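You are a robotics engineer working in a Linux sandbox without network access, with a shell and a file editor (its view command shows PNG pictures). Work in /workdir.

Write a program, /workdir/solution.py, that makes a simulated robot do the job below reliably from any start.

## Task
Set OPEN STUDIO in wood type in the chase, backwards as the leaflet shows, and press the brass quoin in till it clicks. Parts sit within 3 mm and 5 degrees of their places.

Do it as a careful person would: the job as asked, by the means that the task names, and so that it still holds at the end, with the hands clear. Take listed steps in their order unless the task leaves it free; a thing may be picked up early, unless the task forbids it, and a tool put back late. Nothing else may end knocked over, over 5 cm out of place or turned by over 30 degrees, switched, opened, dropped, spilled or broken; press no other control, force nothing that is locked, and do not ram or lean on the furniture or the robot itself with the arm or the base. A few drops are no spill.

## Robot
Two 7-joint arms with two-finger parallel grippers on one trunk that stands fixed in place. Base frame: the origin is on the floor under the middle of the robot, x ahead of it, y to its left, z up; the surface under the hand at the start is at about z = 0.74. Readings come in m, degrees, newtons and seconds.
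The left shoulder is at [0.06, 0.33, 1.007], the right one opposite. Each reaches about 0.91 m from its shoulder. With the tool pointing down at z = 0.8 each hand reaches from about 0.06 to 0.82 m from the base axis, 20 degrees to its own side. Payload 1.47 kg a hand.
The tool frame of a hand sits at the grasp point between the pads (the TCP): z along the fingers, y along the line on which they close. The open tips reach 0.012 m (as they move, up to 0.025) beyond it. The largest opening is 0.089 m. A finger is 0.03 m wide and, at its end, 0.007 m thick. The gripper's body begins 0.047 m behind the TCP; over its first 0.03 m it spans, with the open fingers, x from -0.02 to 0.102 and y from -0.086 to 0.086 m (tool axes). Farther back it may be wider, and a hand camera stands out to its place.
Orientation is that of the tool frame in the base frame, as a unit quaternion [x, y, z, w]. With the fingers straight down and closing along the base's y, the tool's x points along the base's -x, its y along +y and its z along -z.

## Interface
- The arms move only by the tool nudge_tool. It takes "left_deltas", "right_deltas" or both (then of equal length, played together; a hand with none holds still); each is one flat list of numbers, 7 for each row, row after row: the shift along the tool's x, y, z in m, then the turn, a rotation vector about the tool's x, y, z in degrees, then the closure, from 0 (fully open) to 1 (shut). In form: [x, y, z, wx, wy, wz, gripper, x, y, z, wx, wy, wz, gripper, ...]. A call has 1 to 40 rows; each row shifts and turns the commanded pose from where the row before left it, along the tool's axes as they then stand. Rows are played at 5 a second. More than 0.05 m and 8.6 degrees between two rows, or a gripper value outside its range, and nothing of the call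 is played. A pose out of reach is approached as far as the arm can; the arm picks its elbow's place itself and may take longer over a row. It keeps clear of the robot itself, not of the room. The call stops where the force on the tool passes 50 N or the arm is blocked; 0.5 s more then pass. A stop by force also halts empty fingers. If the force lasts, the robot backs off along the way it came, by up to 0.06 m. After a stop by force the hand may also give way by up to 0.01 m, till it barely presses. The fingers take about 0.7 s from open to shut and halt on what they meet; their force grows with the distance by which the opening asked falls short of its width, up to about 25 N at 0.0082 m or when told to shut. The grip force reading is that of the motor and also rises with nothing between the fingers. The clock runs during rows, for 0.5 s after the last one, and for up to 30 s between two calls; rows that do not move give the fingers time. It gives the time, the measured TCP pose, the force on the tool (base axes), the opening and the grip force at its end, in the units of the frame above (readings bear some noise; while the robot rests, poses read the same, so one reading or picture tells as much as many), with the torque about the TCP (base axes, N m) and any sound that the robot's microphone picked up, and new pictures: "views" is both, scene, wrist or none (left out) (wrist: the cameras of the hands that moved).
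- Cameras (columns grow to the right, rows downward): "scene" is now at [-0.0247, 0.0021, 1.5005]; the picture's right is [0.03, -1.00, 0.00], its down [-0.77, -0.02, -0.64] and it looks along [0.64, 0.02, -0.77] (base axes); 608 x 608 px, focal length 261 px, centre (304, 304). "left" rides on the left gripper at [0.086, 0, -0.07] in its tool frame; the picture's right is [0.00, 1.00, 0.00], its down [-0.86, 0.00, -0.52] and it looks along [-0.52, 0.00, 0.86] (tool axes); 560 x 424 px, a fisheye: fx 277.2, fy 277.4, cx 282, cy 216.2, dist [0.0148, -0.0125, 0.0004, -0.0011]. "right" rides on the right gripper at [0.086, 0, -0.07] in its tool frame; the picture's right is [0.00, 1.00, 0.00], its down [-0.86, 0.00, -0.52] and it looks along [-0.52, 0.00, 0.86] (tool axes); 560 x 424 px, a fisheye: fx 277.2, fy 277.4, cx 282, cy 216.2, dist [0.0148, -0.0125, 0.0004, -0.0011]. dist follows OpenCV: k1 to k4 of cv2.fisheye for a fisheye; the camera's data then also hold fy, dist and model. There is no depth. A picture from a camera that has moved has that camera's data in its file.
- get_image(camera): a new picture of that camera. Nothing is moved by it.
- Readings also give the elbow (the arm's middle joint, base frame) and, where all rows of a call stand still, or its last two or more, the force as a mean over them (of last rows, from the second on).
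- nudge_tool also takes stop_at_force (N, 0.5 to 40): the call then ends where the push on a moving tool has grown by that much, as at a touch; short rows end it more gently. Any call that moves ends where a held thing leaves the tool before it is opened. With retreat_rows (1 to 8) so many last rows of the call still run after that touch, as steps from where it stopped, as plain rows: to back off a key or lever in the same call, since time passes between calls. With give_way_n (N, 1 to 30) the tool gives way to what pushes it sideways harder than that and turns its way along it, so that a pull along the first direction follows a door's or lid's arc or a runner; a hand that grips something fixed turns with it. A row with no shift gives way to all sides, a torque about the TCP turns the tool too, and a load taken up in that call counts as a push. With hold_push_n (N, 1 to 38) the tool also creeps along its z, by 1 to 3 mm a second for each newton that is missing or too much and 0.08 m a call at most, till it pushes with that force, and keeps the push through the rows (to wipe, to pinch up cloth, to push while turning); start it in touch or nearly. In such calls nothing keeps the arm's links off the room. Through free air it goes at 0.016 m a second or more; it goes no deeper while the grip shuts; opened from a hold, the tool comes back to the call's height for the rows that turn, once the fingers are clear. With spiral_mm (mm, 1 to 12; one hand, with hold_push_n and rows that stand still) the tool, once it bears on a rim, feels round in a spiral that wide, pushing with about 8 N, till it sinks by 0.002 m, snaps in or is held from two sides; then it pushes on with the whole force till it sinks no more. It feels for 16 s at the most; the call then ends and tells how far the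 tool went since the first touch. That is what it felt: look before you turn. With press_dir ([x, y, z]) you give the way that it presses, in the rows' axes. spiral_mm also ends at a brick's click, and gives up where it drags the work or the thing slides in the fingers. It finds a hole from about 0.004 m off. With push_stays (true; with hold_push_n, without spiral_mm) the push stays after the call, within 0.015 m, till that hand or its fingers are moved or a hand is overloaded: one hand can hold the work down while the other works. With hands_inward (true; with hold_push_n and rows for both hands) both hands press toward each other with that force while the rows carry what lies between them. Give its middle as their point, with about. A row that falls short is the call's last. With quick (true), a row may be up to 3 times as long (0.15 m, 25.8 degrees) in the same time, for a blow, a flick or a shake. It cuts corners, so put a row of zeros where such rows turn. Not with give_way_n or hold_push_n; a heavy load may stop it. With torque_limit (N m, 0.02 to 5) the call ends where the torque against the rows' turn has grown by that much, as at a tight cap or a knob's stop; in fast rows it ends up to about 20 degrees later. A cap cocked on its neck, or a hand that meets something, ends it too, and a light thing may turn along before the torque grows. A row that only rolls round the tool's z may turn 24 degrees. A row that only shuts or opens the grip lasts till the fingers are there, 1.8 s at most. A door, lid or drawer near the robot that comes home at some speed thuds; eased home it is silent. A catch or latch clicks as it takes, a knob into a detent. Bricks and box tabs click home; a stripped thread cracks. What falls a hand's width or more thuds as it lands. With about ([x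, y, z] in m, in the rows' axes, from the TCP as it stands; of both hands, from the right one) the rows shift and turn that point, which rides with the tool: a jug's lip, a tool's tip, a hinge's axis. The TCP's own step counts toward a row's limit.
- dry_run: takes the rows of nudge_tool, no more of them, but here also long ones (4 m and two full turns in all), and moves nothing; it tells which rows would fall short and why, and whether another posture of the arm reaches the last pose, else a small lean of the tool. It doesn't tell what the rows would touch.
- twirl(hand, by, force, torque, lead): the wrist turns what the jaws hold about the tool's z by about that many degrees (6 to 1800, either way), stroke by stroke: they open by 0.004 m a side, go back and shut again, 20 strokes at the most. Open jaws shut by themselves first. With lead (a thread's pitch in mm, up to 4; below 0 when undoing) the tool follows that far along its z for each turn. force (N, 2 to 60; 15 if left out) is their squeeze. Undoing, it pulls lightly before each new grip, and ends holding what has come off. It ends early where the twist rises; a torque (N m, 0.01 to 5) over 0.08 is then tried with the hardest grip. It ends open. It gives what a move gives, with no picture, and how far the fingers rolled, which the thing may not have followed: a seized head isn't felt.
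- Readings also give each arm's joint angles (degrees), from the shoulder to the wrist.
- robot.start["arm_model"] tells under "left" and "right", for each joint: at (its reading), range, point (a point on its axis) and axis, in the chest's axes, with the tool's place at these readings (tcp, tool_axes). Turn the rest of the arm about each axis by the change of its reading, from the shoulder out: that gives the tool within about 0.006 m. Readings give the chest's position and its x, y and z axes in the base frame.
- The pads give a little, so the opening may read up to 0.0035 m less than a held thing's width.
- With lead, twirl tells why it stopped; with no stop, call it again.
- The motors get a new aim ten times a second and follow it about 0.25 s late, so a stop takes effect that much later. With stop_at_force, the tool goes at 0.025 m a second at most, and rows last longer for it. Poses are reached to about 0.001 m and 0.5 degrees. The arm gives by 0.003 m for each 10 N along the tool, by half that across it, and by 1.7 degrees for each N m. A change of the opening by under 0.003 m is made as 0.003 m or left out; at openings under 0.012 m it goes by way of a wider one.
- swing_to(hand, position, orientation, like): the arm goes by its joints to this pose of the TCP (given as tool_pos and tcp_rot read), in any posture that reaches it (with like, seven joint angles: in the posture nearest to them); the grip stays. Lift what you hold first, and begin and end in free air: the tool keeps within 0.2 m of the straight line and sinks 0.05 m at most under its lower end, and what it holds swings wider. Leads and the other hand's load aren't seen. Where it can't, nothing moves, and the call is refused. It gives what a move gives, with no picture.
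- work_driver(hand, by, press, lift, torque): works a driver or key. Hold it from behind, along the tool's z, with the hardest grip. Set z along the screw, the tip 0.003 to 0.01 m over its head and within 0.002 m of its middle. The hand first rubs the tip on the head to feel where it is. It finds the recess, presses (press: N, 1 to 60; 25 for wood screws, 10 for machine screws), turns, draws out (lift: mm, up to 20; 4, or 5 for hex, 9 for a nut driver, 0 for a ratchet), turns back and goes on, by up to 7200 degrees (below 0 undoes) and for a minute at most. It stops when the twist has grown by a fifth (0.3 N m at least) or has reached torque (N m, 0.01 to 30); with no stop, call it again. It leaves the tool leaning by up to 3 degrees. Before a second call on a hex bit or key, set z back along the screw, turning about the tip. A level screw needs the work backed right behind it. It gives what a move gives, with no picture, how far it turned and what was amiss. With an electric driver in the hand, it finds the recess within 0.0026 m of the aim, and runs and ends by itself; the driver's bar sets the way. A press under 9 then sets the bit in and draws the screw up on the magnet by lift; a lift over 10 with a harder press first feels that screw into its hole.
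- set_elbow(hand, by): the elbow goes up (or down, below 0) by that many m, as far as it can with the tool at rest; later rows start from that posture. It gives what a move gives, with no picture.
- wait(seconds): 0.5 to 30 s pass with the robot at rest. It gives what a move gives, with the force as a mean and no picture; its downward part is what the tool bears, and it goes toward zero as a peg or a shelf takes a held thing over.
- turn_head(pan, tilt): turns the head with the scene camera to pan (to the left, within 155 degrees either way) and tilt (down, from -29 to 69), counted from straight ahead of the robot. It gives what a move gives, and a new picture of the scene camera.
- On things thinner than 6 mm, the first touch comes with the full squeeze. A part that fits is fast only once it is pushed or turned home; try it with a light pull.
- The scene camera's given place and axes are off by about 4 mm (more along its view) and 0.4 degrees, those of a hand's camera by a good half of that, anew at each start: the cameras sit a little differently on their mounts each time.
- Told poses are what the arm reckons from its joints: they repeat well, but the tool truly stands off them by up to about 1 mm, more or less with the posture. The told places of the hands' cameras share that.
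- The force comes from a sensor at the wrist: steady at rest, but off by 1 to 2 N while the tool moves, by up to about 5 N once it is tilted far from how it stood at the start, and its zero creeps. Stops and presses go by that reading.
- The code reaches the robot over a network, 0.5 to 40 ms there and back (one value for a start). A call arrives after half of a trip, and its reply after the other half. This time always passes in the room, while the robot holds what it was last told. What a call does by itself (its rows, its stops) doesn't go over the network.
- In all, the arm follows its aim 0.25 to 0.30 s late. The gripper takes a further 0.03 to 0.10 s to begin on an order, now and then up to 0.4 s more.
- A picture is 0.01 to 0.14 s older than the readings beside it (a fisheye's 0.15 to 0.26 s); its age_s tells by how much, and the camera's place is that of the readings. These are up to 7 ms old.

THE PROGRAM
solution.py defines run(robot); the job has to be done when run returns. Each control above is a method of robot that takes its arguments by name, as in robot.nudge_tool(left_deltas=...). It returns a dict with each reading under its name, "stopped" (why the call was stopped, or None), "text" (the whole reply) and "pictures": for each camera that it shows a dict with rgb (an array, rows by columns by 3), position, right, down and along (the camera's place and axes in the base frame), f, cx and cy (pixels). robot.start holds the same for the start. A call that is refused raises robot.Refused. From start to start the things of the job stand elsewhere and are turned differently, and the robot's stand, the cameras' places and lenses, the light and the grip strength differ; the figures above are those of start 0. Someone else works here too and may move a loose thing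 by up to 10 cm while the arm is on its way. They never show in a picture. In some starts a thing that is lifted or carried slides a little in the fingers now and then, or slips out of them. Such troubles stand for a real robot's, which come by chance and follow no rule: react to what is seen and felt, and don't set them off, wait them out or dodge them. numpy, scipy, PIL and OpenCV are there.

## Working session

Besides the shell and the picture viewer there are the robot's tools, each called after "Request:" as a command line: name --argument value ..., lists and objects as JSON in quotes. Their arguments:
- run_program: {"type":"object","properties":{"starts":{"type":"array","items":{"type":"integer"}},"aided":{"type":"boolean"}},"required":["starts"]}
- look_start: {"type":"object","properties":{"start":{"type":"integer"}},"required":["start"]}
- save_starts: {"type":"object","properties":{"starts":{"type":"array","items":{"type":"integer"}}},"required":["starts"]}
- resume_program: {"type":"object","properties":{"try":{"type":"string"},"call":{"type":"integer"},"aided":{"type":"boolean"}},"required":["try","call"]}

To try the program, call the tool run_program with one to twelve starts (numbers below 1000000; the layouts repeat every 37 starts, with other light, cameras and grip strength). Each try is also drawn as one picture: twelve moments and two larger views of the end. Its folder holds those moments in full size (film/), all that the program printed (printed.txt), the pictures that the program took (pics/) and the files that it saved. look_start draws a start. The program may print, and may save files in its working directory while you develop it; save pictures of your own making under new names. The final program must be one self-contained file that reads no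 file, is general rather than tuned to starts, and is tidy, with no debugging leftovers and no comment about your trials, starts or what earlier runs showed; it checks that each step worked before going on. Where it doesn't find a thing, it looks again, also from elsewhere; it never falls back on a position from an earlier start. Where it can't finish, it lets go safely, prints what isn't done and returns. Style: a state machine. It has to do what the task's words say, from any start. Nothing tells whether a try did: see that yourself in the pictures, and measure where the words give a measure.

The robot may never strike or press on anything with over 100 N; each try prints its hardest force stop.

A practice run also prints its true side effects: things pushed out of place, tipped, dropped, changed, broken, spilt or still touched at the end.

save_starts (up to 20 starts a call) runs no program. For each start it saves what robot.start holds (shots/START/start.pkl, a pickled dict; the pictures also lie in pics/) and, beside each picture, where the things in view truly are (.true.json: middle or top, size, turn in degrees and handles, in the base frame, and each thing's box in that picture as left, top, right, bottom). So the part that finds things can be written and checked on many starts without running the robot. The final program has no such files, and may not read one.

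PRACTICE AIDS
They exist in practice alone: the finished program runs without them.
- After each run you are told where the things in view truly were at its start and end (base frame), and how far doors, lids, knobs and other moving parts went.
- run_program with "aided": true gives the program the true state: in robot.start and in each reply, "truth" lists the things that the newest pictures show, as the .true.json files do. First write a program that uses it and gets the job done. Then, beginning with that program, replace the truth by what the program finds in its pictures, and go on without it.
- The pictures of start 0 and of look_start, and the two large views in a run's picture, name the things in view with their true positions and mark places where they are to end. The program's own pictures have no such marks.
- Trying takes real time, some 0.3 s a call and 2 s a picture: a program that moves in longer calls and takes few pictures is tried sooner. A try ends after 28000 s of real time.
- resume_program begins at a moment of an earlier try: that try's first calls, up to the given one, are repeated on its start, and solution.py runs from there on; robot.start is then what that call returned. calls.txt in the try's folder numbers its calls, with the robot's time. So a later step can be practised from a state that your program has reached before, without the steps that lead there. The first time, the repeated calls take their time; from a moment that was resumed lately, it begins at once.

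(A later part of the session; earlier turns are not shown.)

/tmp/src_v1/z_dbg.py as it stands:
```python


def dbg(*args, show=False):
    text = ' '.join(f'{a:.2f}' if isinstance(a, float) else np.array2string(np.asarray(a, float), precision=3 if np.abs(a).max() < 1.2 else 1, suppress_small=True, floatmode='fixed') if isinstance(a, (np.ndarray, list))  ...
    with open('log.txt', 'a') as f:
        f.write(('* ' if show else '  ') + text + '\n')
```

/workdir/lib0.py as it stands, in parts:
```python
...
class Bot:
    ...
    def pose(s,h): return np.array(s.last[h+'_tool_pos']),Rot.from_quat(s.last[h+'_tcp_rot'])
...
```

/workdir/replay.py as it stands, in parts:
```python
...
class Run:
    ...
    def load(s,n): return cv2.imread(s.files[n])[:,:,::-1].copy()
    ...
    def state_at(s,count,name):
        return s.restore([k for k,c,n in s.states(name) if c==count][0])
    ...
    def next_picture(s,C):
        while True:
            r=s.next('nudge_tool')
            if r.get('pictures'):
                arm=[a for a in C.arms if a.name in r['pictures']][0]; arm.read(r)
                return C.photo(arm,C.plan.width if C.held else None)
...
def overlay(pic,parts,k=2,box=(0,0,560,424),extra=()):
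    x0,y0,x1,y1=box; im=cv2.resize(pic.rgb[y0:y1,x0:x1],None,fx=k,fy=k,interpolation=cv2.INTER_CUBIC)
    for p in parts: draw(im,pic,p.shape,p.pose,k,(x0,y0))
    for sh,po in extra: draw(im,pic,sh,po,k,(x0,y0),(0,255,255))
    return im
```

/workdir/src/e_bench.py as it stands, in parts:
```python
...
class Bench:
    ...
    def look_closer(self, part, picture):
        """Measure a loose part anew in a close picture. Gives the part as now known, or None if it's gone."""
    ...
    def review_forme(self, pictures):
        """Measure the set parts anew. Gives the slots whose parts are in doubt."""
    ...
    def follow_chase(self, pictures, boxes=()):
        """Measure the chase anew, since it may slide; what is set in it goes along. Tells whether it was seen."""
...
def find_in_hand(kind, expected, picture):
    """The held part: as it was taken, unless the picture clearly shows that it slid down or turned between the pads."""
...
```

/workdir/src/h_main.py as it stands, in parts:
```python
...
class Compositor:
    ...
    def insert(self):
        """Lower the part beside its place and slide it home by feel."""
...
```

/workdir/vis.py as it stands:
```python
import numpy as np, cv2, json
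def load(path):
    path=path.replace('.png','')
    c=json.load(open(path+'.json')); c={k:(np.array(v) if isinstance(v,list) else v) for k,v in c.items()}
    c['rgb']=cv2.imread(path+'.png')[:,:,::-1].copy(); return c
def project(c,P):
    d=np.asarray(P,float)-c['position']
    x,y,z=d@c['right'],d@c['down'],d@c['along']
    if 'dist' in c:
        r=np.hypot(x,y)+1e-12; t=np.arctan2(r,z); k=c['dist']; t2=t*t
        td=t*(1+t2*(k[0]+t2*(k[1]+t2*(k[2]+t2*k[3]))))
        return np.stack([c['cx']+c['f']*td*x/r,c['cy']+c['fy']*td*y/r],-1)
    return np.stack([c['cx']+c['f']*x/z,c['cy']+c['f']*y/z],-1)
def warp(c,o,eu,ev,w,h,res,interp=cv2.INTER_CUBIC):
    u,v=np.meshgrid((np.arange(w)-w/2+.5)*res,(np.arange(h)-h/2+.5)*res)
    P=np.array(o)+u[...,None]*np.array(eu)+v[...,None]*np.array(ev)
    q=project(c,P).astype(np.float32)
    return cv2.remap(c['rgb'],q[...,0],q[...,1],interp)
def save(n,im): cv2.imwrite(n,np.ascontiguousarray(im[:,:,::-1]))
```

```bash
cd /workdir; sed -n 330,545p src/h_main.py; cat src/z_dbg.py src/y_fault.py; cat replay.py
```

```text
    def recover(self):
        """A move with a part in hand went wrong: lay the part down if it's still there, else look where it fell."""
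        arm = self.plan.arm
        dbg('lost', arm.reply['stopped'], arm.gap, show=True)
        self.tries[self.slot, self.plan.manner] += 0.3
        arm.follow([arm.pose.shifted(0.005 * UP), arm.pose.shifted(0.02 * UP)])
        if arm.gap > 6 * MM and not self.too_often('recover', 4):
            return self.set_aside
        self.held = None
        arm.follow([arm.pose], FULL_GAP)
        return self.look_around

    def bring(self, arm, poses, look=False):
        """Carry the part through poses. Tells whether it's still in hand at their end."""
        done = arm.follow(poses, look=look)
        self.spot = arm.pose.to_world(self.held.p)
        return done and self.holding(arm)

    # ---- states: putting a part down

    def lay_down(self):
        """Lay the part on a free spot, to take it anew from there."""
        plan, arm, bench = self.plan, self.plan.arm, self.bench
        down = plan.goal @ self.held.inverse()
        if not self.bring(arm, self.way(arm, arm.pose, down.shifted(0.04 * UP), True)):
            return self.recover
        near = down.shifted(0.014 * UP)
        arm.follow(line(arm.pose, near, 0.005) + line(near, down.shifted(-1.5 * MM * UP), 0.0015), stop_at_force=3)
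        dbg('laid', (arm.pose.p - down.p) * 1000)
        arm.set_fingers(max(arm.gap, plan.width) + 0.014)
        self.held = None
        self.tries[self.slot, 'stage'] += 1
        self.back_out(arm, look=True)
        expected = Part(plan.part.kind, bench.laid_flat(plan.part.shape, plan.goal, plan.goal.p + UP))
        bench.loose.append(expected)
        seen = bench.look_closer(expected, self.photo(arm))
        self.spot = expected.pose.p
        return self.look_around if seen is None or seen.unreadable else self.choose

    def set_aside(self):
        """The part can't be set as it's held: lay it down, to take it anew."""
        plan = self.plan
        posture = max(FACES_UP, key=lambda R: R[2] @ plan.goal.R[2])
        rest = self.planner.rests(plan.arm, plan.part, self.held.inverse(), posture,
                                  self.planner.free_spots(plan.part, self.slot))[1]
        plan.goal, plan.final = rest or plan.part.pose, False
        return self.lay_down

    def entry(self, target):
        """Where the part is lowered: off its slot by enough to pass the parts that are set."""
        bench, slot = self.bench, self.slot
        shape = (np.zeros((1, 3)), SHAPES[slot.kind].half[None])
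        ways = np.array(slot.early + slot.late)
        offsets = sorted(itertools.product(BACK_OFF + np.arange(13) * MM, repeat=len(ways)), key=sum)
        places = target.p - np.array(offsets) @ ways @ bench.chase.R.T
        room = clearance(places, np.array([target.R] * len(places)), shape, [part.box for part in bench.in_forme])
        return Pose(places[np.argmax(room > BACK_OFF - 0.8 * MM)], target.R)

    def carry(self):
        """Bring the part over its slot, and see there how it sits in the hand and where the chase is."""
        plan, arm, bench, slot = self.plan, self.plan.arm, self.bench, self.slot
        for attempt in range(5):
            plan.goal = max(self.planner.targets(slot), key=lambda pose: np.sum(pose.R * plan.goal.R))
            above = self.entry(plan.goal).shifted(0.029 * UP) @ self.held.inverse()
            off = arm.pose.inverse() @ above
            if attempt and np.linalg.norm(off.p) < 3 * MM and np.trace(off.R) > 2.997:
                return self.insert
            if attempt and not np.isfinite(self.drop()):
                break
            poses = line(arm.pose, above, 0.01) if attempt else self.way(arm, arm.pose, above, True)
            if not self.bring(arm, poses, look=True):
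                return self.recover
            picture = self.photo(arm, plan.width)
            part = find_in_hand(slot.kind, arm.pose @ self.held, picture)
            change = self.held.inverse() @ arm.pose.inverse() @ part.pose
            chase = bench.chase
            seen = bench.follow_chase([picture], [part.box])
            dbg('in hand', change.p * 1000, Rotation.from_matrix(change.R).as_rotvec(degrees=True), part.colour, part.edges,
                'chase', seen, chase.to_local(bench.chase.p)[:2] * 1000, bench.chase.yaw, show=not seen or not part.confirmed or np.linalg.norm(change.p) > 3 * MM)
            if not seen and not self.too_often('chase in sight', 1):
                bench.lost_chase = True
                return self.set_aside
            if part.edges > 0.4:
                self.held = arm.pose.inverse() @ part.pose
        self.failed()
        return self.set_aside

    def drop(self):
        """From what height the part can be let go in its slot, as it now sits in the hand."""
        grip = self.held.inverse()
        return self.planner.drops(self.slot, self.plan.goal, grip.p[None], grip.R[None], 5 * MM, -1.4 * MM)[0]

    def insert(self):
        """Lower the part beside its place and slide it home by feel."""
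        plan, arm, slot = self.plan, self.plan.arm, self.slot
        grip, drop, self.spot = self.held.inverse(), self.drop(), plan.goal.p
        dbg('drop', drop * 1000, show=not np.isfinite(drop))
        if not np.isfinite(drop):
            return self.set_aside
        first = self.entry(plan.goal).shifted(max(drop, OVER_WALL if slot.early else 0) * UP) @ grip
        level = Pose((*first.p[:2], arm.pose.p[2] - 1 * MM), first.R)
        home = plan.goal.shifted(drop * UP) @ grip
        free = self.lower(arm, [level] + line(level, first, 0.0025))
        if free and slot.early:
            self.slide(arm, home, slot.early)
            free = self.lower(arm, line(arm.pose, Pose((*arm.pose.p[:2], home.p[2]), home.R), 0.0015))
        if not self.holding(arm):
            return self.recover
        if not free:
            dbg('blocked', show=True)
            arm.follow([arm.pose.shifted(0.004 * UP), level])
            return self.set_aside if self.too_often('insert', 2) else self.carry
        self.slide(arm, home, slot.late)
        arm.set_fingers(plan.width + Planner.RELEASE)
        slot.part = Part(slot.kind, Pose((*arm.pose.to_world(self.held.p)[:2], plan.goal.p[2]), plan.goal.R))
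        self.held, self.latest = None, slot
        if slot.kind == 'quoin':
            return self.check
        if slot.short:
            arm.follow([arm.pose.shifted(self.bench.chase.R @ (-1.5 * MM, 0, 1 * MM))])
        self.back_out(arm)
        return self.push

    def lower(self, arm, poses):
        """Go down with care. Tells whether the hand got (nearly) all the way."""
        free = arm.follow(poses + poses[-1:], stop_at_force=4)
        short = arm.pose.p[2] - poses[-1].p[2]
        dbg('lower', free, self.bench.chase.R.T @ (arm.pose.p - poses[-1].p) * 1000, show=not free)
        if not free and short < 2.5 * MM:
            arm.follow([arm.pose.shifted(0.8 * MM * UP)])
        return short < 2.5 * MM

    def slide(self, arm, home, ways, within=1.5 * MM, ease=0.7 * MM):
        """Move along each way till the hand is about home or gets no further, and ease off what lies ahead."""
        for way in ways:
            direction = self.bench.chase.R @ way
            for force in (TOUCH, 1.3 * TOUCH, 1.6 * TOUCH, 1.6 * TOUCH):
                before = (home.p - arm.pose.p) @ direction
                arm.feel(direction * (max(before, 0) + 1.2 * MM), force)
                dbg('slide', bool(arm.reply['stopped']), self.bench.chase.R.T @ (arm.pose.p - home.p) * 1000, arm.reply[arm.name + '_contact_force'])
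                left = (home.p - arm.pose.p) @ direction
                if left < within or force > TOUCH and before - left < 0.7 * MM:
                    break
            if way is AHEAD:
                arm.follow([arm.pose.shifted(-ease * direction)] * 2)

    def push(self):
        """Push the part up to its row with the back of the shut fingers; a leaning hand uses their low corner."""
        arm, chase, slot = self.busy, self.bench.chase, self.latest
        part, R, ahead, start_gap = slot.part, arm.pose.R, chase.R @ AHEAD, 11 * MM
        lead = R @ (13 * MM * np.clip(-R[2, 0] / 0.6, -1, 1), 0, tip_reach(0))
        behind = part.pose.p - ahead * (part.shape.half[1] + FINGER_TIP + start_gap) - lead
        start = Pose(behind + UP * (chase.p[2] + OVER_WALL + 0.5 * MM - lowest(behind, R, hand_boxes(0, 0))), R)
        arm.follow(line(arm.pose, start.shifted(0.028 * UP), 0.012), opening=0)
        arm.set_fingers(0)
        if self.lower(arm, line(arm.pose, start, 0.0035)):
            short = (chase.to_world(slot.place) - part.pose.p) @ ahead
            self.slide(arm, start.shifted(ahead * (start_gap + short)), [AHEAD], within=FINGER_BACK - FINGER_TIP, ease=2.5 * MM)
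            part.pose = part.pose.shifted(ahead * short)
        return self.check

    def check(self):
        """Look whether the part stands in its place, and the others still in theirs."""
        arm, bench, slot = self.busy, self.bench, self.latest
        self.back_out(arm, look=True, aside=0.045)
        pictures, self.spot = [self.photo(arm)], bench.chase.p
        seen = bench.follow_chase(pictures)
        dbg('chase', seen, bench.chase.p[:2] * 1000, bench.chase.yaw)
        if not seen or bench.review_forme(pictures):
            return self.look_around
        if slot.kind != 'quoin' and not bench.stands_at(slot, slot.part) and not self.too_often('push', 2):
            return self.push
        return self.choose

    # ---- states: locking up

    def press(self):
        """Press the quoin down with the shut fingers till it clicks; if it doesn't, it has to be set anew."""
        slot = self.bench.slots[-1]
        if self.too_often('press', 5):
            return self.stop('the quoin did not click')
        touch = self.fingers_over(slot.part.pose.p + slot.part.shape.half[2] * UP)
        arm, self.latest = self.busy, slot
        arm.follow(line(arm.pose, touch.shifted(0.012 * UP), 0.005))
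        arm.feel(-0.015 * UP, 4)
        dbg('touch', (arm.pose.p - touch.p) * 1000, tool_angles(touch.R), show=True)
        for force in (22, 32):
            arm.follow([arm.pose] * 14, hold_push_n=force, press_dir=(-UP @ arm.pose.R).tolist())
            dbg('push', force, (arm.pose.p - touch.p) * 1000, arm.reply[arm.name + '_contact_force'], arm.clicks, show=True)
            if self.locked:
                return self.check
        self.back_out(arm)
        self.spot, slot.part = slot.part.pose.p, None
        self.tries[slot, 'take over'] += 1
        return self.look_around

    def proof(self):
        """The forme is locked: does every part stand in its place?"""
        wrong = [slot.kind for slot in self.bench.slots if not self.bench.stands_at(slot, slot.part)]
        return self.stop(f'out of place: {", ".join(wrong)}') if wrong else self.withdraw

    def withdraw(self):
        """Put down what is still held, and take the hand away."""
        if self.held:
            arm, self.held = self.plan.arm, None
            arm.feel(-0.1 * UP, 4)
            arm.set_fingers(arm.gap + 0.014)
            self.back_out(arm)
        self.make_way()


def run(robot):
    Compositor(dbg_robot(robot)).run()


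import pickle, os, time


def dbg(*args, show=False):
    text = ' '.join(f'{a:.2f}' if isinstance(a, (float, np.floating)) else np.array2string(np.asarray(a, float), precision=3 if np.abs(a).max() < 1.2 else 1, suppress_small=True, floatmode='fixed') if isinstance(a, (np.ndarray, list)) else str(a) for a in args)
    with open('log.txt', 'a') as f:
        f.write(('* ' if show else '  ') + text + '\n')


def encode(o, memo):
    if isinstance(o, (Recorder,)):
        return ('@', 'robot')
    if isinstance(o, Shape):
        return ('@', 'shape', next(k for k, v in SHAPES.items() if v is o))
    if isinstance(o, np.random.Generator):
        return ('@', 'rng')
    if isinstance(o, (Pose, Part, Slot, Plan, Arm, Bench, Planner, Compositor, HandPicture)):
        if id(o) in memo:
            return ('@', 'ref', id(o))
        memo[id(o)] = o
        d = dict(o.__dict__)
        if isinstance(o, HandPicture):
            d = dict(args=o.args, standard=getattr(o, 'standard', None))
        return ('@', 'obj', id(o), type(o).__name__, encode(d, memo))
    if isinstance(o, dict):
        return ('@', type(o).__name__, [(encode(k, memo), encode(v, memo)) for k, v in o.items() if not (isinstance(k, str) and k == 'rgb')])
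    if isinstance(o, (list, tuple)):
        return ('@', 'list' if isinstance(o, list) else 'tuple', [encode(v, memo) for v in o])
    if isinstance(o, np.ndarray):
        return ('@', 'array', o.tolist())
    if isinstance(o, np.generic):
        return o.item()
    return o


def decode(o, memo, robot, load):
    if not (isinstance(o, tuple) and o and o[0] == '@'):
        return o
    d = lambda v: decode(v, memo, robot, load)
    tag = o[1]
    if tag == 'robot': return robot
    if tag == 'shape': return SHAPES[o[2]]
    if tag == 'rng': return np.random.default_rng(0)
    if tag == 'ref': return memo[o[2]]
    if tag == 'array': return np.array(o[2])
    if tag == 'list': return [d(v) for v in o[2]]
    if tag == 'tuple': return tuple(d(v) for v in o[2])
    if tag == 'obj':
        cls = globals()[o[3]]
        x = memo[o[2]] = cls.__new__(cls)
        fields = d(o[4])
        if cls is HandPicture:
            x.__init__(*fields['args'])
            if fields['standard'] is not None:
                x.take_standard(fields['standard'])
        else:
            x.__dict__.update(fields)
        return x
    r = {d(k): d(v) for k, v in o[2]}
    if 'file' in r:
        r['rgb'] = load(r['file'])
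    return collections.Counter(r) if tag == 'Counter' else r


_init, _standard = HandPicture.__init__, HandPicture.take_standard
def _init2(self, *args):
    self.args = args
    _init(self, *args)
def _standard2(self, colour):
    self.standard = colour
    _standard(self, colour)
HandPicture.__init__, HandPicture.take_standard = _init2, _standard2


class Recorder:
    def __init__(self, robot):
        self.robot, self.Refused, self.start, self.count, self.fault = robot, robot.Refused, robot.start, 0, None
        self.write('start', self.start)

    def write(self, *item):
        with open('record.pkl', 'ab') as f:
            pickle.dump((self.count, encode(item, {})), f)

    def __getattr__(self, name):
        def call(**kw):
            if self.fault:
                kw = self.fault(name, kw)
            self.count += 1
            try:
                reply = getattr(self.robot, name)(**kw)
            except self.Refused as e:
                self.write('refused', name, kw, str(e))
                raise
            for camera, data in reply.get('pictures', {}).items():
                data['file'] = '%03d_%s' % (self.count, camera)
            self.write('call', name, kw, reply)
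            if 'heard' in reply['text']:
                dbg([l for l in reply['text'].split('\n') if 'heard' in l][0], show=True)
            return reply
        return call


def dbg_robot(robot):
    return Recorder(robot)


def dbg_state(self, state):
    dbg(state.__name__, self.robot.count, '%.0fs' % time.process_time())
    self.robot.write('state', state.__name__, self)
    for hook in HOOKS:
        hook(self, state.__name__)


HOOKS = []


FAULT = dict(rng=None, done=set())


def drop_hook(self, name):
    if FAULT['rng'] is None:
        FAULT['rng'] = np.random.default_rng(int(abs(self.robot.start['left_tool_pos'][0]) * 1e4) + SEED)
    rng = FAULT['rng']
    if name == 'carry' and self.slot not in FAULT['done']:
        FAULT['done'].add(self.slot)
        if rng.random() < CHANCE.get(self.slot.kind, CHANCE['']):
            share, width = min(rng.random() * 1.3, 1), self.plan.width

            def fault(call, kw):
                if call != 'nudge_tool':
                    return kw
                self.robot.fault = None
                key = self.plan.arm.name + '_deltas'
                rows = np.array(kw[key]).reshape(-1, 7)[:34]
                k = int(share * (len(rows) - 1))
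                rows = np.vstack([rows, np.zeros((6, 7))])[:k + 6]
                rows[:, 6] = 1
                rows[k:k + 2, 6] = 1 - (width + 0.004) / FULL_GAP
                rows[k + 3:, :6] = 0
                dbg('INJECT drop', self.slot.kind, share, show=True)
                return {**kw, key: rows.ravel().tolist()}
            self.robot.fault = fault
    if name == 'insert' and self.slot.kind == 'quoin' and 'quoin' not in FAULT['done']:
        FAULT['done'].add('quoin')
        off = rng.choice([-1, 1]) * rng.uniform(2, 3) * MM
        self.held.p += self.plan.arm.pose.R.T @ self.bench.chase.R[:, 0] * off
        dbg('INJECT quoin offset', off * 1000, show=True)


SEED, CHANCE = 0, {'': 0.45, 'stick': 0.6, 'quoin': 0.6}
HOOKS.append(drop_hook)
import os; os.environ["OMP_NUM_THREADS"]=os.environ["OPENBLAS_NUM_THREADS"]="1"
import glob, json, pickle, sys, numpy as np, cv2
for f in sorted(glob.glob('/workdir/src/[a-h]_*.py'))+['/workdir/src/z_dbg.py']: exec(compile(open(f).read(),f,'exec'))
import vis
np.set_printoptions(precision=2,suppress=True,linewidth=170)
QUIET=[False]
def dbg(*args, show=False):
    if not QUIET[0]: print(' '.join(f'{a:.2f}' if isinstance(a,(float,np.floating)) else str(np.round(a,3)) if isinstance(a,(np.ndarray,list)) else str(a) for a in args))
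class End(Exception): pass
class Run:
    class Refused(Exception): pass
    def __init__(s,name):
        s.dir=glob.glob(f'/workdir/runs/{name}')[0]+'/'; s.items=[]; s.at=0
        with open(s.dir+'record.pkl','rb') as f:
            while True:
                try: s.items.append(pickle.load(f))
                except EOFError: break
        import re
        tags=[t for c,e in s.items if e[2][0]=='call' for t in re.findall(r"'file', '(\w+)'",str(e))]
        files=sorted(glob.glob(s.dir+'pics/*.png'),key=lambda f:(int(f.split('/')[-1].split('_')[0]),f))
        s.files=dict(zip(tags,[f for f in files if '/000_' not in f]))
    def load(s,n): return cv2.imread(s.files[n])[:,:,::-1].copy()
    def states(s,name=None): return [(k,c,e[2][1]) for k,(c,e) in enumerate(s.items) if e[2][0]=='state' and name in (None,e[2][1])]
    def restore(s,k):
        s.at=k; s.count=s.items[k][0]; return decode(s.items[k][1],{},s,s.load)[2]
    def state_at(s,count,name):
        return s.restore([k for k,c,n in s.states(name) if c==count][0])
    def next(s,name):
        while True:
            s.at+=1
            if s.at>=len(s.items): raise End()
            c,e=s.items[s.at]
            if e[2][0]=='call' and e[2][1]==name: s.count=c; return decode(e,{},s,s.load)[3]
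    def nudge_tool(s,**kw): return s.next('nudge_tool')
    def turn_head(s,**kw): return s.next('turn_head')
    def swing_to(s,**kw): return s.next('swing_to')
    def dry_run(s,**kw): return {'text':''}
    def next_picture(s,C):
        while True:
            r=s.next('nudge_tool')
            if r.get('pictures'):
                arm=[a for a in C.arms if a.name in r['pictures']][0]; arm.read(r)
                return C.photo(arm,C.plan.width if C.held else None)
def draw(im,pic,shape,pose,k=1,off=(0,0),col=(0,255,0)):
    i,P=shape.edges_from(pose.to_local(pic.camera.p))
    for u,v in (pic.project(pose.to_world(P))-off+0.5)*k-0.5: cv2.circle(im,(int(round(u)),int(round(v))),1 if k>2 else 0,col,-1)
def overlay(pic,parts,k=2,box=(0,0,560,424),extra=()):
    x0,y0,x1,y1=box; im=cv2.resize(pic.rgb[y0:y1,x0:x1],None,fx=k,fy=k,interpolation=cv2.INTER_CUBIC)
    for p in parts: draw(im,pic,p.shape,p.pose,k,(x0,y0))
    for sh,po in extra: draw(im,pic,sh,po,k,(x0,y0),(0,255,255))
    return im
```

```bash
cd /workdir; cat /tmp/key.sh /tmp/v3.py /tmp/cmd2.py /tmp/ih.py; ls runs | tail -30; grep -n -A60 "plan stick" runs/013_start12/log.txt | head -90
```

```text
for r in "$@"; do echo "== $r"; grep '^\*' /workdir/runs/$r/log.txt | grep -vE '^\* +forme .* (0\.[3-9][0-9]|1\.00) (0\.[6-9][0-9]|1\.00)$' | awk '/^\* plan/ && !/rest/ {printf "%s%s(%s %.1f) ", "", $3, substr($4,1,1), $5; next} {print ""; print}' | grep -v '^$' | cut -c1-230; echo; done
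import sys; sys.path.insert(0,'/workdir')
from replay import *
R=Run(sys.argv[1]); ims=[]
for i in map(int,sys.argv[3:]):
    k=R.states(sys.argv[2])[i][0]
    C=R.restore(k); pic=R.next_picture(C); ims.append(pic.rgb[20:380,60:500])
while len(ims)%3: ims.append(ims[0]*0)
cv2.imwrite('/tmp/o.png',np.vstack([np.hstack(ims[i:i+3]) for i in range(0,len(ims),3)])[:,:,::-1])
import sys; sys.path.insert(0,'/workdir')
from replay import *
n=sys.argv[1]; lo,hi=map(int,sys.argv[2:4])
R=Run(n); state=''; C=R.restore([k for k,c,nm in R.states() if c<=lo][-1]); ch=C.bench.chase
for c,e in R.items:
    if e[2][0]=='state': state=e[2][1]
    if e[2][0]=='call' and e[2][1]=='nudge_tool' and lo<=c<=hi:
        _,name,kw,r=decode(e,{},R,lambda n:None); a='left' if 'left_deltas' in kw else 'right'
        print(c,state,a[0],len(kw[a+'_deltas'])//7,ch.to_local(r[a+'_tool_pos'])*1000,'gap %.1f'%(r[a+'_finger_gap']*1000),'F',np.array(r[a+'_contact_force'])@ch.R,'t %.1f'%r['time'],'STOP' if r['stopped'] else '')
import sys; sys.path.insert(0,'/workdir')
from replay import *
import replay
def cands(kind, expected, picture):
    shape, across = SHAPES[kind], picture.tool.R[:, 1]
    axes = np.column_stack([unit(np.cross(across, UP)), across, UP])
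    def fitted(start, freedom):
        return Part(kind, fit(shape, start, [picture], freedom, (2.5, 2, 1.5, 1, 0.7), axes=axes)).judge([picture])
    still = fitted(expected, (1.5 * MM, 0.3 * MM, 0.15 * MM, 1, 1, 1))
    slides = np.array(list(itertools.product(np.arange(-9, 10, 3) * MM, np.arange(0, -13, -3) * MM, range(-32, 33, 8))))
    slides[:, 2] *= min(1, 0.03 / shape.half.max())
    places = expected.p + slides[:, :2] @ axes[:, ::2].T
    turned = turn(axes[:, 1], slides[:, 2]) @ expected.R
    evidence = colour_evidence(shape, places, turned, [picture])[0]
    slid = [fitted(start, (3 * MM, 0.3 * MM, 0.01, 1, 20, 1)) for start in [expected] + [Pose(places[k], turned[k]) for k in np.argsort(-evidence)[:3]]]
    return still,slid
for n in sys.argv[1:]:
    R=Run(n)
    for k,c,nm in R.states('carry'):
        C=R.restore(k)
        nxt=[x for x,_,_ in R.states() if x>k][0]
        pic=R.next_picture(C)
        if R.at>nxt: continue
        a=C.plan.arm; ex=a.pose@C.held
        still,slid=cands(C.slot.kind,ex,pic); s=max(slid,key=lambda p:p.merit)
        def d(p):
            ch=ex.inverse()@p.pose; return '[%.1f %.1f r%.0f] c%.2f e%.2f'%(ch.p[0]*1000,ch.p[2]*1000,Rotation.from_matrix(ch.R).as_rotvec(degrees=True)[1],p.colour,p.edges)
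        if s.merit>1.1*still.merit or np.linalg.norm(still.pose.p-ex.p)>1.5*MM or still.edges<0.6: print(n,c,C.slot.kind,'still',d(still),'slid',d(s),'ratio %.2f'%(s.merit/max(still.merit,1)))
008_start10
008_start7
009_start0
009_start10
009_start14
009_start5
010_start0
010_start5
010_start8
010_start9
011_start2
011_start3
011_start4
011_start6
012_start1
012_start10
012_start11
012_start12
012_start13
012_start14
012_start15
012_start7
013_start12
013_start14
013_start15
013_start16
013_start17
013_start18
013_start19
013_start7
159:* plan stick right 2.35 [0.397 0.114 0.755] tool [-28.0   5.0   3.3] tip [0.0 0.0 3.5] 
160-  approach 128 49s
161-  seen stick [-4.9  1.2 -6.8] -0.41 0.00 0.73 0.67
162-  choose 129 50s
163-  plan_pick 129 50s
164:* plan stick right 2.17 [0.402 0.111 0.749] tool [-28.1   0.0   0.0] tip [0.0 0.0 3.5] 
165-  approach 130 51s
166-  seen stick [-3.3  0.5  5.6] -0.33 3.42 0.87 0.85
167-  grip 131 52s
168-  at pick [ 0.401  0.286 -0.006] 
169-  gap 0.00 [ 0.200  0.000 -0.200]
170-  carry 134 52s
171-    follow 0.94 258
172-  in hand [0.212 0.110 0.000] [-0.181  1.197 -0.129] 0.59 0.84 chase True [-0.712  0.321] -90.16
173-  insert 135 52s
174-  drop 12.80
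175-  lower True [-0.026  0.666  0.557]
176-  slide False [-0.234  0.465  0.158] [-0.200  0.200 -0.800]
177-  push 140 52s
178-  lower True [-0.092  0.194 -0.707]
179-  slide True [-0.0 -6.5 -1.0] [-0.400  0.200 -0.500]
180-  check 145 52s
181-    follow 0.88 252
182-  chase True [ 540.0 -171.0] -90.26
183-    forme spacer [-0.623 -0.304] 0.27 0.98 0.84
184-    forme O [-0.939 -0.022] 0.05 0.69 0.76
185-    forme P [-1.3 -0.1] 0.22 0.61 0.69
186-    forme E [-1.2 -0.0] -0.07 0.55 0.70
187-    forme N [-1.024  0.231] -0.85 0.49 0.66
188-    forme spacer [-1.7 -0.5] 0.24 0.98 0.71
189-    forme stick [-0.001  0.364] -0.32 0.91 0.78
190-  choose 146 53s
191-  plan_pick 146 53s
192-* plan S right 1.39 [0.478 0.226 0.763] tool [-168.3   -0.0   -0.0] tip [-2.0  0.0 -0.0] 
193-  approach 147 55s
194-  seen S [ 0.5 -1.6 -0.0] -0.76 0.00 0.71 0.79
195-  grip 148 55s
196-  at pick [ 0.188 -0.582  0.039] 
197-  gap 0.00 [ 0.000  0.100 -0.500]
198-  carry 151 55s
199-    follow 0.82 262
200-  in hand [-0.464  0.013 -0.010] [ 0.020 -0.527  0.008] 0.52 0.70 chase True [-1.096  0.428] -90.10
201-  insert 152 56s
202-  drop 1.40
203-  lower True [-0.581  0.127 -0.715]
204-  slide False [ 0.819  0.035 -0.816] [ 0.2  2.5 -0.7]
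205-  push 157 56s
206-  lower True [ 0.232  0.190 -0.010]
207-  slide True [ 0.3 -4.6  0.3] [-0.600  0.200 -0.500]
208-  check 162 56s
209-    follow 0.86 316
210-  chase True [ 540.7 -171.8] -90.15
211-    forme spacer [-0.731 -0.717] -0.11 0.93 0.71
212-    forme O [-1.5 -0.3] 0.07 0.47 0.77
213-    forme P [-1.8 -0.2] -0.37 0.44 0.69
214-    forme E [-1.7 -0.2] -0.28 0.35 0.62
215-    forme N [-1.9 -0.2] -0.69 0.20 0.70
216-    forme spacer [-1.8 -0.5] 0.06 0.99 0.70
217-    forme stick [0.169 1.049] -1.07 0.83 0.78
218-    forme S [-1.2 -0.5] 0.26 0.57 0.82
219-  choose 163 57s
220-  plan_pick 163 57s
221-* plan T right 0.78 [ 0.410 -0.087  0.751] tool [-62.0   0.0   0.0] tip [-4.0  0.0 -1.5] 
222-  approach 164 59s
223-  seen T [-0.420 -0.156 -0.001] -0.15 0.00 0.64 0.80
224-  grip 165 59s
--
436:* plan stick right 3.37 [ 0.724 -0.196  0.761] tool [76.5 -0.0 -0.0] tip [-32.0   0.0   3.5] 
437-  approach 284 93s
438-  seen stick [-1.084 -0.148  0.002] -0.06 0.00 0.96 0.87
439-  grip 285 93s
440-  at pick [1.095 0.103 0.346] 
441-  gap 0.00 [ 0.100  0.000 -0.900]
442-  carry 288 93s
443-    follow 0.81 299
444-  in hand [-0.599 -0.037 -0.018] [ 0.572 -0.196 -0.563] 0.65 0.95 chase True [-0.347  0.109] -90.34
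445-  insert 289 94s
446-  drop 12.80
447-  lower True [-0.498 -0.115 -0.009]
448-  slide True [ 0.067 -0.311 -0.407] [-0.8  0.3 -1.3]
449-  push 294 94s
450-  lower True [ 0.402 -0.206 -0.190]
451-  slide True [ 0.328 -0.247 -0.287] [-1.100  0.100 -0.800]
452-  check 299 94s
453-    follow 0.96 263
454-  chase True [ 541.0 -170.3] -90.28
455-    forme spacer [-0.092 -0.280] -0.29 0.99 0.85
456-    forme O [-0.354  0.040] 0.19 0.44 0.79
457-    forme P [-0.730  0.046] -0.19 0.47 0.67
458-    forme E [-0.595  0.063] 0.16 0.40 0.63
```

```bash
cd /workdir; grep -n -A50 "plan stick" runs/013_start19/log.txt | head -75; ls runs/013_start19
```

```text
173:* plan stick left 2.17 [0.522 0.305 0.761] tool [-172.8    0.0   -0.0] tip [0.0 0.0 3.5] 
174-  approach 136 53s
175-  seen stick [1.3 0.9 0.0] 0.05 0.00 0.99 0.94
176-  grip 137 54s
177-  at pick [0.140 0.646 0.351] 
178-  gap 0.10 [0.300 0.000 0.300]
179-  carry 140 54s
180-    follow 0.68 261
181-  in hand [ 0.330  0.097 -0.008] [-0.150  0.007  0.030] 0.85 0.92 chase True [ 0.029 -0.626] -89.96
182-  insert 141 54s
183-  drop 12.80
184-  lower True [-0.145 -0.500  0.007]
185-  slide False [ 0.760  0.899 -0.193] [-2.1  0.0  0.2]
186-  push 146 54s
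187-  lower True [0.4 0.1 1.3]
188-  slide False [0.8 1.0 1.2] [-1.2 -0.1  3.0]
189-  check 151 54s
190-    follow 0.75 245
191-  chase True [540.0 -70.5] -89.90
192-    forme spacer [-1.4 -0.7] -0.56 0.99 0.97
193-    forme O [-1.5 -0.5] -0.10 0.82 0.78
194-    forme P [-1.7 -0.7] -0.25 0.74 0.67
195-    forme E [-1.6 -0.5] -0.02 0.67 0.66
196-    forme N [-1.4 -0.5] -0.50 0.56 0.66
197-    forme spacer [-1.4 -0.7] 0.06 0.99 0.97
198-    forme stick [ 1.9 -7.1] -0.02 0.99 0.52
199-  push 152 55s
200-  lower True [0.1 1.2 0.2]
201-  slide True [-0.2 -3.2  0.7] [-0.300 -0.300  0.800]
202-  check 157 55s
203-    follow 0.70 248
204-  chase True [540.2 -70.5] -89.95
205-    forme spacer [-1.3 -0.7] -1.00 0.98 0.94
206-    forme O [-1.4 -0.7] 0.03 0.80 0.74
207-    forme P [-1.6 -0.9] -0.15 0.75 0.72
208-    forme E [-1.5 -0.7] 0.04 0.62 0.64
209-    forme N [-1.200 -0.714] -0.74 0.53 0.66
210-    forme spacer [-1.4 -0.7] 0.05 0.99 0.93
211-    forme stick [ 2.3 -0.6] -0.01 0.96 0.47
212-  choose 158 57s
213-  plan_pick 158 57s
214-* plan S left 0.52 [0.388 0.185 0.751] tool [148.5   0.0   0.0] tip [ 0.000  0.000 -0.000] 
215-  approach 159 59s
216-  seen S [ 1.2  0.9 -0.0] -0.57 0.00 0.72 0.70
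217-  grip 160 59s
218-  at pick [-0.438 -0.403  0.244] 
219-  gap 0.00 [ 0.100 -0.500  0.100]
220-  carry 163 59s
221-    follow 0.72 261
222-  in hand [-0.780  0.054 -0.002] [ 0.197 -0.978 -0.112] 0.59 0.70 chase True [-0.9 -1.4] -89.93
223-  insert 164 59s
--
619:* plan stick right 2.40 [ 0.699 -0.304  0.761] tool [29.4  0.0 -0.0] tip [0.0 0.0 3.5] 
620-  approach 357 121s
621-  seen stick [-0.010  0.015 -0.001] -0.03 0.00 0.90 0.86
622-  grip 358 122s
623-  at pick [-0.028  0.201 -0.252] 
624-  gap 0.10 [-1.0 -0.8  1.6]
625-  carry 361 122s
626-    follow 0.87 260
627-  in hand [-0.735 -0.054 -0.019] [ 0.101 -0.161  0.035] 0.63 0.89 chase True [-0.002  0.898] -90.01
628-  insert 362 122s
629-  drop 11.60
630-  lower True [ 0.123 -0.639 -0.181]
631-  slide True [-0.2 -5.0 -0.6] [-1.6 -0.9 -0.3]
632-  slide True [-0.2 -5.0 -0.6] [-2.1 -0.5 -0.9]
633-  push 368 122s
634-  lower True [-0.257  1.068  0.497]
635-  slide True [-0.6 -4.4  0.1] [-1.5 -0.8 -0.4]
636-  check 373 122s
637-    follow 0.95 260
638-  chase True [541.1 -69.6] -90.05
639-    forme spacer [0.447 0.033] -0.44 0.96 0.81
640-    forme O [-0.144  0.081] -0.98 0.54 0.67
641-    forme P [-0.358 -0.126] -0.04 0.54 0.56
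calls.txt
film
film.png
log.txt
pics
printed.txt
record.pkl
solution.py
```

```bash
cd /workdir; cat > /tmp/v4.py <<'E'
import sys; sys.path.insert(0,'/workdir')
from replay import *
R=Run(sys.argv[1]); ims=[]
for c in map(int,sys.argv[2:]):
    f=[v for k,v in R.files.items() if int(k.split('_')[0])==c][0]
    ims.append(cv2.imread(f))
while len(ims)%2: ims.append(ims[0]*0)
im=np.vstack([np.hstack(ims[i:i+2]) for i in range(0,len(ims),2)])
cv2.imwrite('/tmp/o.png',cv2.resize(im,None,fx=1.4,fy=1.4,interpolation=cv2.INTER_CUBIC))
E
python3 /tmp/v4.py 013_start12 129 131 135 146; python3 /tmp/cmd2.py 013_start12 129 147
```

```text
129 approach r 35 [-283.14 -151.97   87.72] gap 28.0 F [ 0.2 -0.1 -0.6] t 361.7 
131 approach r 5 [-281.59 -139.06   81.42] gap 28.0 F [-0.2  0.1 -0.4] t 365.2 
132 grip r 14 [-280.2  -137.95   27.32] gap 28.0 F [-0.4  0.1 -0.2] t 369.1 
133 grip r 1 [-280.2  -137.95   27.32] gap 14.0 F [-0.   0.2 -0.2] t 370.1 
134 grip r 4 [-280.   -138.06   67.02] gap 14.0 F [-0.2  0.2 -0.7] t 371.5 
135 carry r 34 [ 1.14 14.08 66.62] gap 14.0 F [-0.4 -0.  -0.6] t 378.9 
136 insert r 9 [-1.16 15.78 51.13] gap 14.0 F [-0.2  0.2 -0.6] t 381.5 
137 insert r 7 [-1.37 18.58 50.73] gap 14.0 F [-0.2 -0.2 -0.8] t 383.5 
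138 insert r 2 [-1.27 18.58 50.83] gap 14.0 F [-0.1 -0.2 -0.7] t 384.5 
139 insert r 1 [-1.27 18.68 50.83] gap 19.2 F [-0.   0.1 -0.7] t 385.5 
140 insert r 5 [ -3.17  18.56 109.43] gap 19.2 F [-0.3  0.3 -0.6] t 387.2 
141 push r 5 [-0.68 -6.62 64.82] gap 0.0 F [-0.1 -0.  -0.5] t 388.8 
142 push r 1 [-0.48 -6.42 64.92] gap 0.0 F [-0.2  0.1 -0.5] t 389.5 
143 push r 9 [-0.88 -5.62 36.32] gap 0.0 F [-0.1  0.1 -0.3] t 391.9 
144 push r 17 [-0.8  -1.82 36.02] gap 0.0 F [-0.2 -0.4 -0.5] t 393.9 STOP
145 push r 2 [-0.99 -3.62 36.32] gap 0.0 F [-0.1  0.2 -0.5] t 394.9 
146 check r 10 [-47.58  -4.6  109.33] gap 0.0 F [-0.2 -0.  -0.4] t 397.4 
```

View /tmp/o.png

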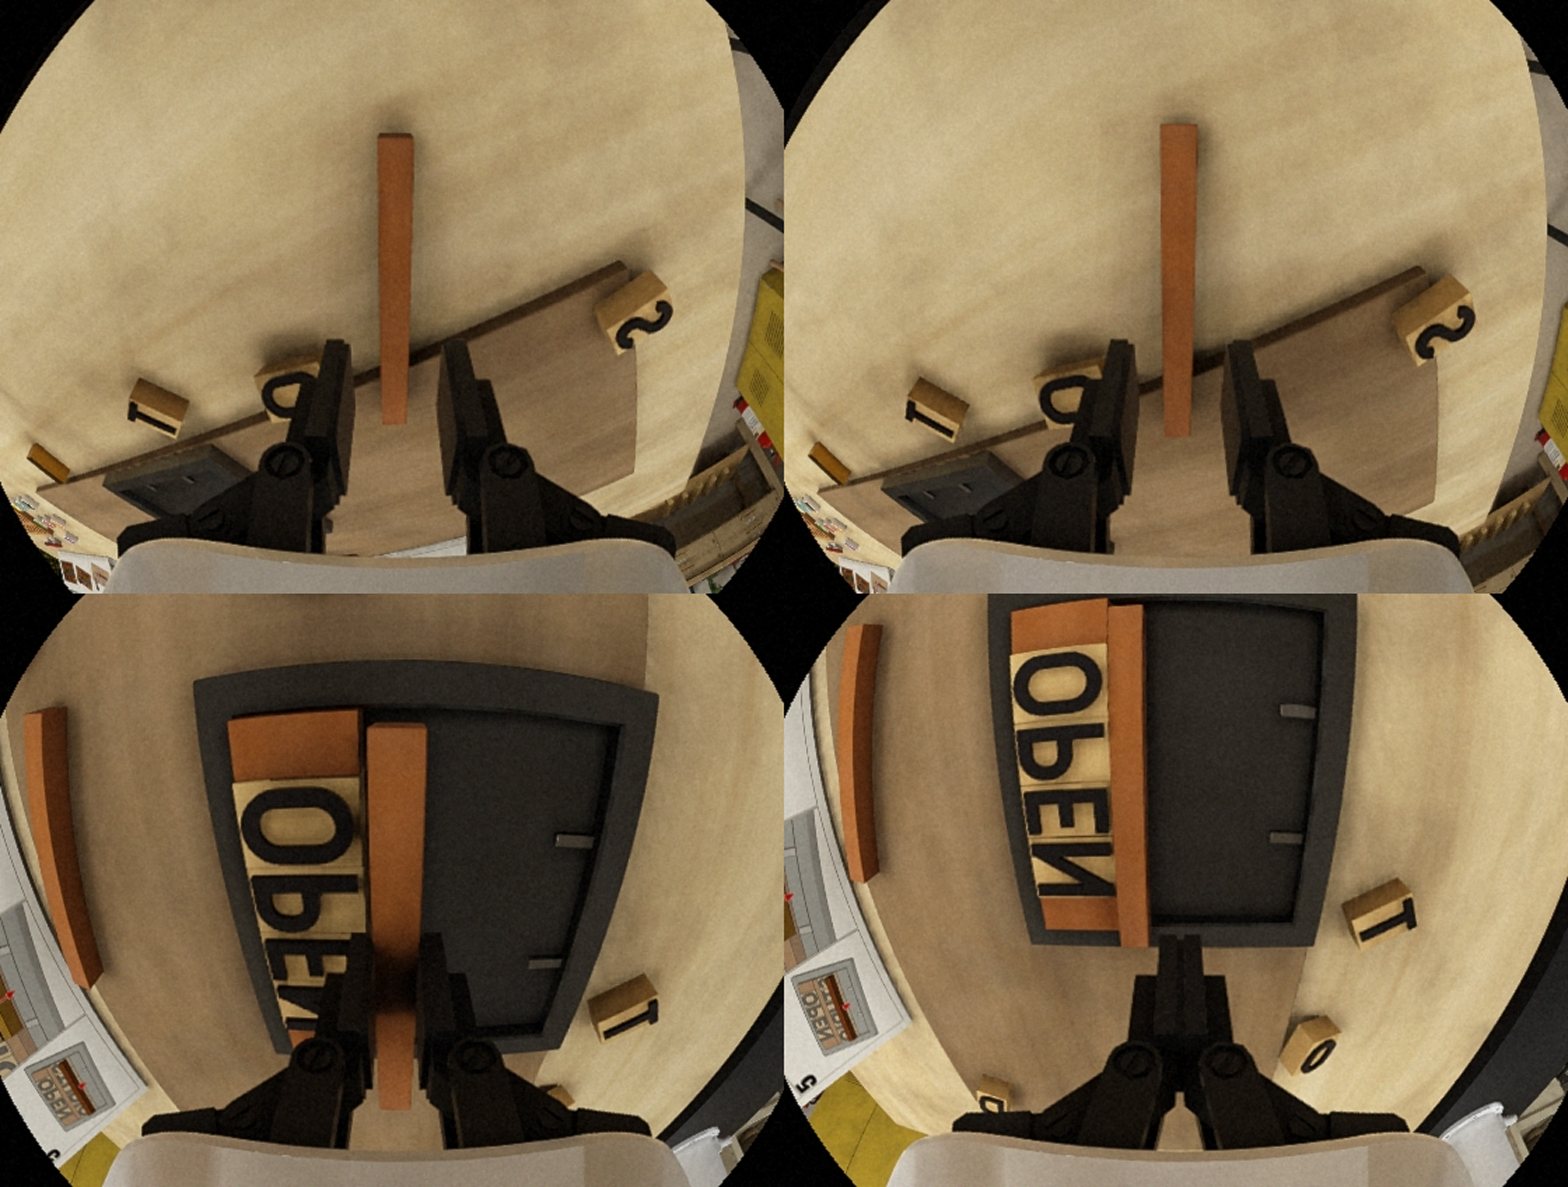

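```bash
cd /workdir; cat > /tmp/t1.py <<'E'
import sys; sys.path.insert(0,'/workdir')
from replay import *
R=Run('013_start12')
ims=[]
C=R.state_at(130,'approach'); pic=R.next_picture(C); b=C.plan.part
p=C.bench.look_closer(b,pic); print(b.pose.p,p.pose.p,p.pose.tilt)
ims.append(overlay(pic,[p],3,(200,60,360,380)))
C=R.state_at(134,'carry'); pic=R.next_picture(C); a=C.plan.arm
ex=a.pose@C.held
part=find_in_hand('stick',ex,pic)
ims.append(overlay(pic,[part],3,(200,60,360,380)))
C=R.state_at(145,'check'); pic=R.next_picture(C); C.bench.follow_chase([pic]); C.bench.review_forme([pic])
ims.append(overlay(pic,[C.latest.part],3,(170,0,330,320)))
cv2.imwrite('/tmp/o.png',np.hstack(ims)[:,:,::-1])
E
python3 /tmp/t1.py; grep -i stick shots/12/pics/000_scene.true.json | head; python3 - <<'E'
import json
d=json.load(open('/workdir/shots/12/pics/000_scene.true.json'))
for t in (d if isinstance(d,list) else d.get('things',d)): 
    if 'stick' in str(t) or 'reglet' in str(t): print(t)
E
```

```text
[0.4  0.11 0.75] [0.4  0.11 0.75] 3.4211008510044114
  follow 0.88 252
  forme spacer [-0.62 -0.3 ] 0.27 0.98 0.84
  forme O [-0.94 -0.02] 0.05 0.69 0.76
  forme P [-1.31 -0.11] 0.22 0.61 0.69
  forme E [-1.25 -0.04] -0.07 0.55 0.70
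  forme N [-1.02  0.23] -0.85 0.49 0.66
  forme spacer [-1.67 -0.45] 0.24 0.98 0.71
  forme stick [-0.    0.36] -0.32 0.91 0.78
{"time_s": 0.0, "things": [{"name": "wooden spacer", "centre": [0.554, 0.086, 0.761], "size": [0.02, 0.042, 0.018], "yaw": 73.0, "tilt": 0, "foot_top_z": [0.752, 0.77], "box": [265, 275, 274, 288]}, {"name": "letter o type", "centre": [0.428, -0.286, 0.752], "size": [0.031, 0.042, 0.023], "yaw": -178.0, "tilt": 0, "foot_top_z": [0.74, 0.763], "box": [369, 300, 384, 312]}, {"name": "letter p type", "centre": [0.585, 0.222, 0.764], "size": [0.028, 0.042, 0.023], "yaw": 92.0, "tilt": 0, "foot_top_z": [0.752, 0.775], "box": [228, 270, 238, 283]}, {"name": "letter e type", "centre": [0.601, -0.529, 0.764], "size": [0.025, 0.042, 0.023], "yaw": -49.0, "tilt": 0, "foot_top_z": [0.752, 0.775], "box": [422, 257, 437, 269]}, {"name": "letter n type", "centre": [0.386, 0.02, 0.752], "size": [0.032, 0.042, 0.023], "yaw": -12.0, "tilt": 0, "foot_top_z": [0.74, 0.763], "box": [282, 315, 296, 328]}, {"name": "wooden spacer", "centre": [0.642, -0.403, 0.761], "size": [0.02, 0.042, 0.018], "yaw": -117.0, "tilt": 0, "foot_top_z": [0.752, 0.77], "box": [390, 251, 398, 263]}, {"name": "furniture stick", "centre": [0.408, 0.108, 0.756], "size": [0.157, 0.014, 0.018], "yaw": -28.0, "tilt": 6, "foot_top_z": [0.74, 0.773], "box": [249, 296, 276, 338]}, {"name": "letter s type", "centre": [0.478, 0.225, 0.764], "size": [0.026, 0.042, 0.023], "yaw": 11.0, "tilt": 0, "foot_top_z": [0.752, 0.775], "box": [223, 295, 237, 306]}, {"name": "letter t type", "centre": [0.41, -0.087, 0.752], "size": [0.027, 0.042, 0.023], "yaw": 118.0, "tilt": 0, "foot_top_z": [0.74, 0.763], "box": [314, 306, 327, 321]}, {"name": "letter u type", "centre": [0.732, -0.324, 0.764], "size": [0.029,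 0.042, 0.023], "yaw": -41.0, "tilt": 0, "foot_top_z": [0.752, 0.775], "box": [363, 236, 376, 248]}, {"name": "letter d type", "centre": [0.713, 0.118, 0.764], "size": [0.03, 0.042, 0.023], "yaw": 162.0, "tilt": 0, "foot_top_z": [0.752, 0.775], "box": [255, 248, 268, 256]}, {"name": "letter i type", "centre": [0.58, -0.317, 0.764], "size": [0.014, 0.042, 0.023], "yaw": -3.0, "tilt": 0, "foot_top_z": [0.752, 0.775], "box": [370, 267, 383, 273]}, {"name": "letter o type", "centre": [0.434, 0.03, 0.757], "size": [0.031, 0.042, 0.023], "yaw": -11.0, "tilt": 25, "foot_top_z": [0.74, 0.774], "box": [279, 303, 293, 314]}, {"name": "furniture stick", "centre": [0.724, -0.196, 0.761], "size": [0.157, 0.014, 0.018], "yaw": 77.0, "tilt": 0, "foot_top_z": [0.752, 0.77], "box": [320, 240, 359, 250]}, {"name": "spring quoin", "centre": [0.415, -0.369, 0.751], "size": [0.056, 0.02, 0.022], "yaw": -3.0, "tilt": 0, "foot_top_z": [0.74, 0.762], "box": [395, 299, 406, 316]}, {"name": "iron chase", "centre": [0.54, -0.17, 0.759], "size": [0.191, 0.166, 0.014], "yaw": -90.0, "tilt": 0, "foot_top_z": [0.752, 0.766], "box": [311, 262, 369, 302]}]}
{'name': 'furniture stick', 'centre': [0.408, 0.108, 0.756], 'size': [0.157, 0.014, 0.018], 'yaw': -28.0, 'tilt': 6, 'foot_top_z': [0.74, 0.773], 'box': [249, 296, 276, 338]}
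{'name': 'furniture stick', 'centre': [0.724, -0.196, 0.761], 'size': [0.157, 0.014, 0.018], 'yaw': 77.0, 'tilt': 0, 'foot_top_z': [0.752, 0.77], 'box': [320, 240, 359, 250]}
```

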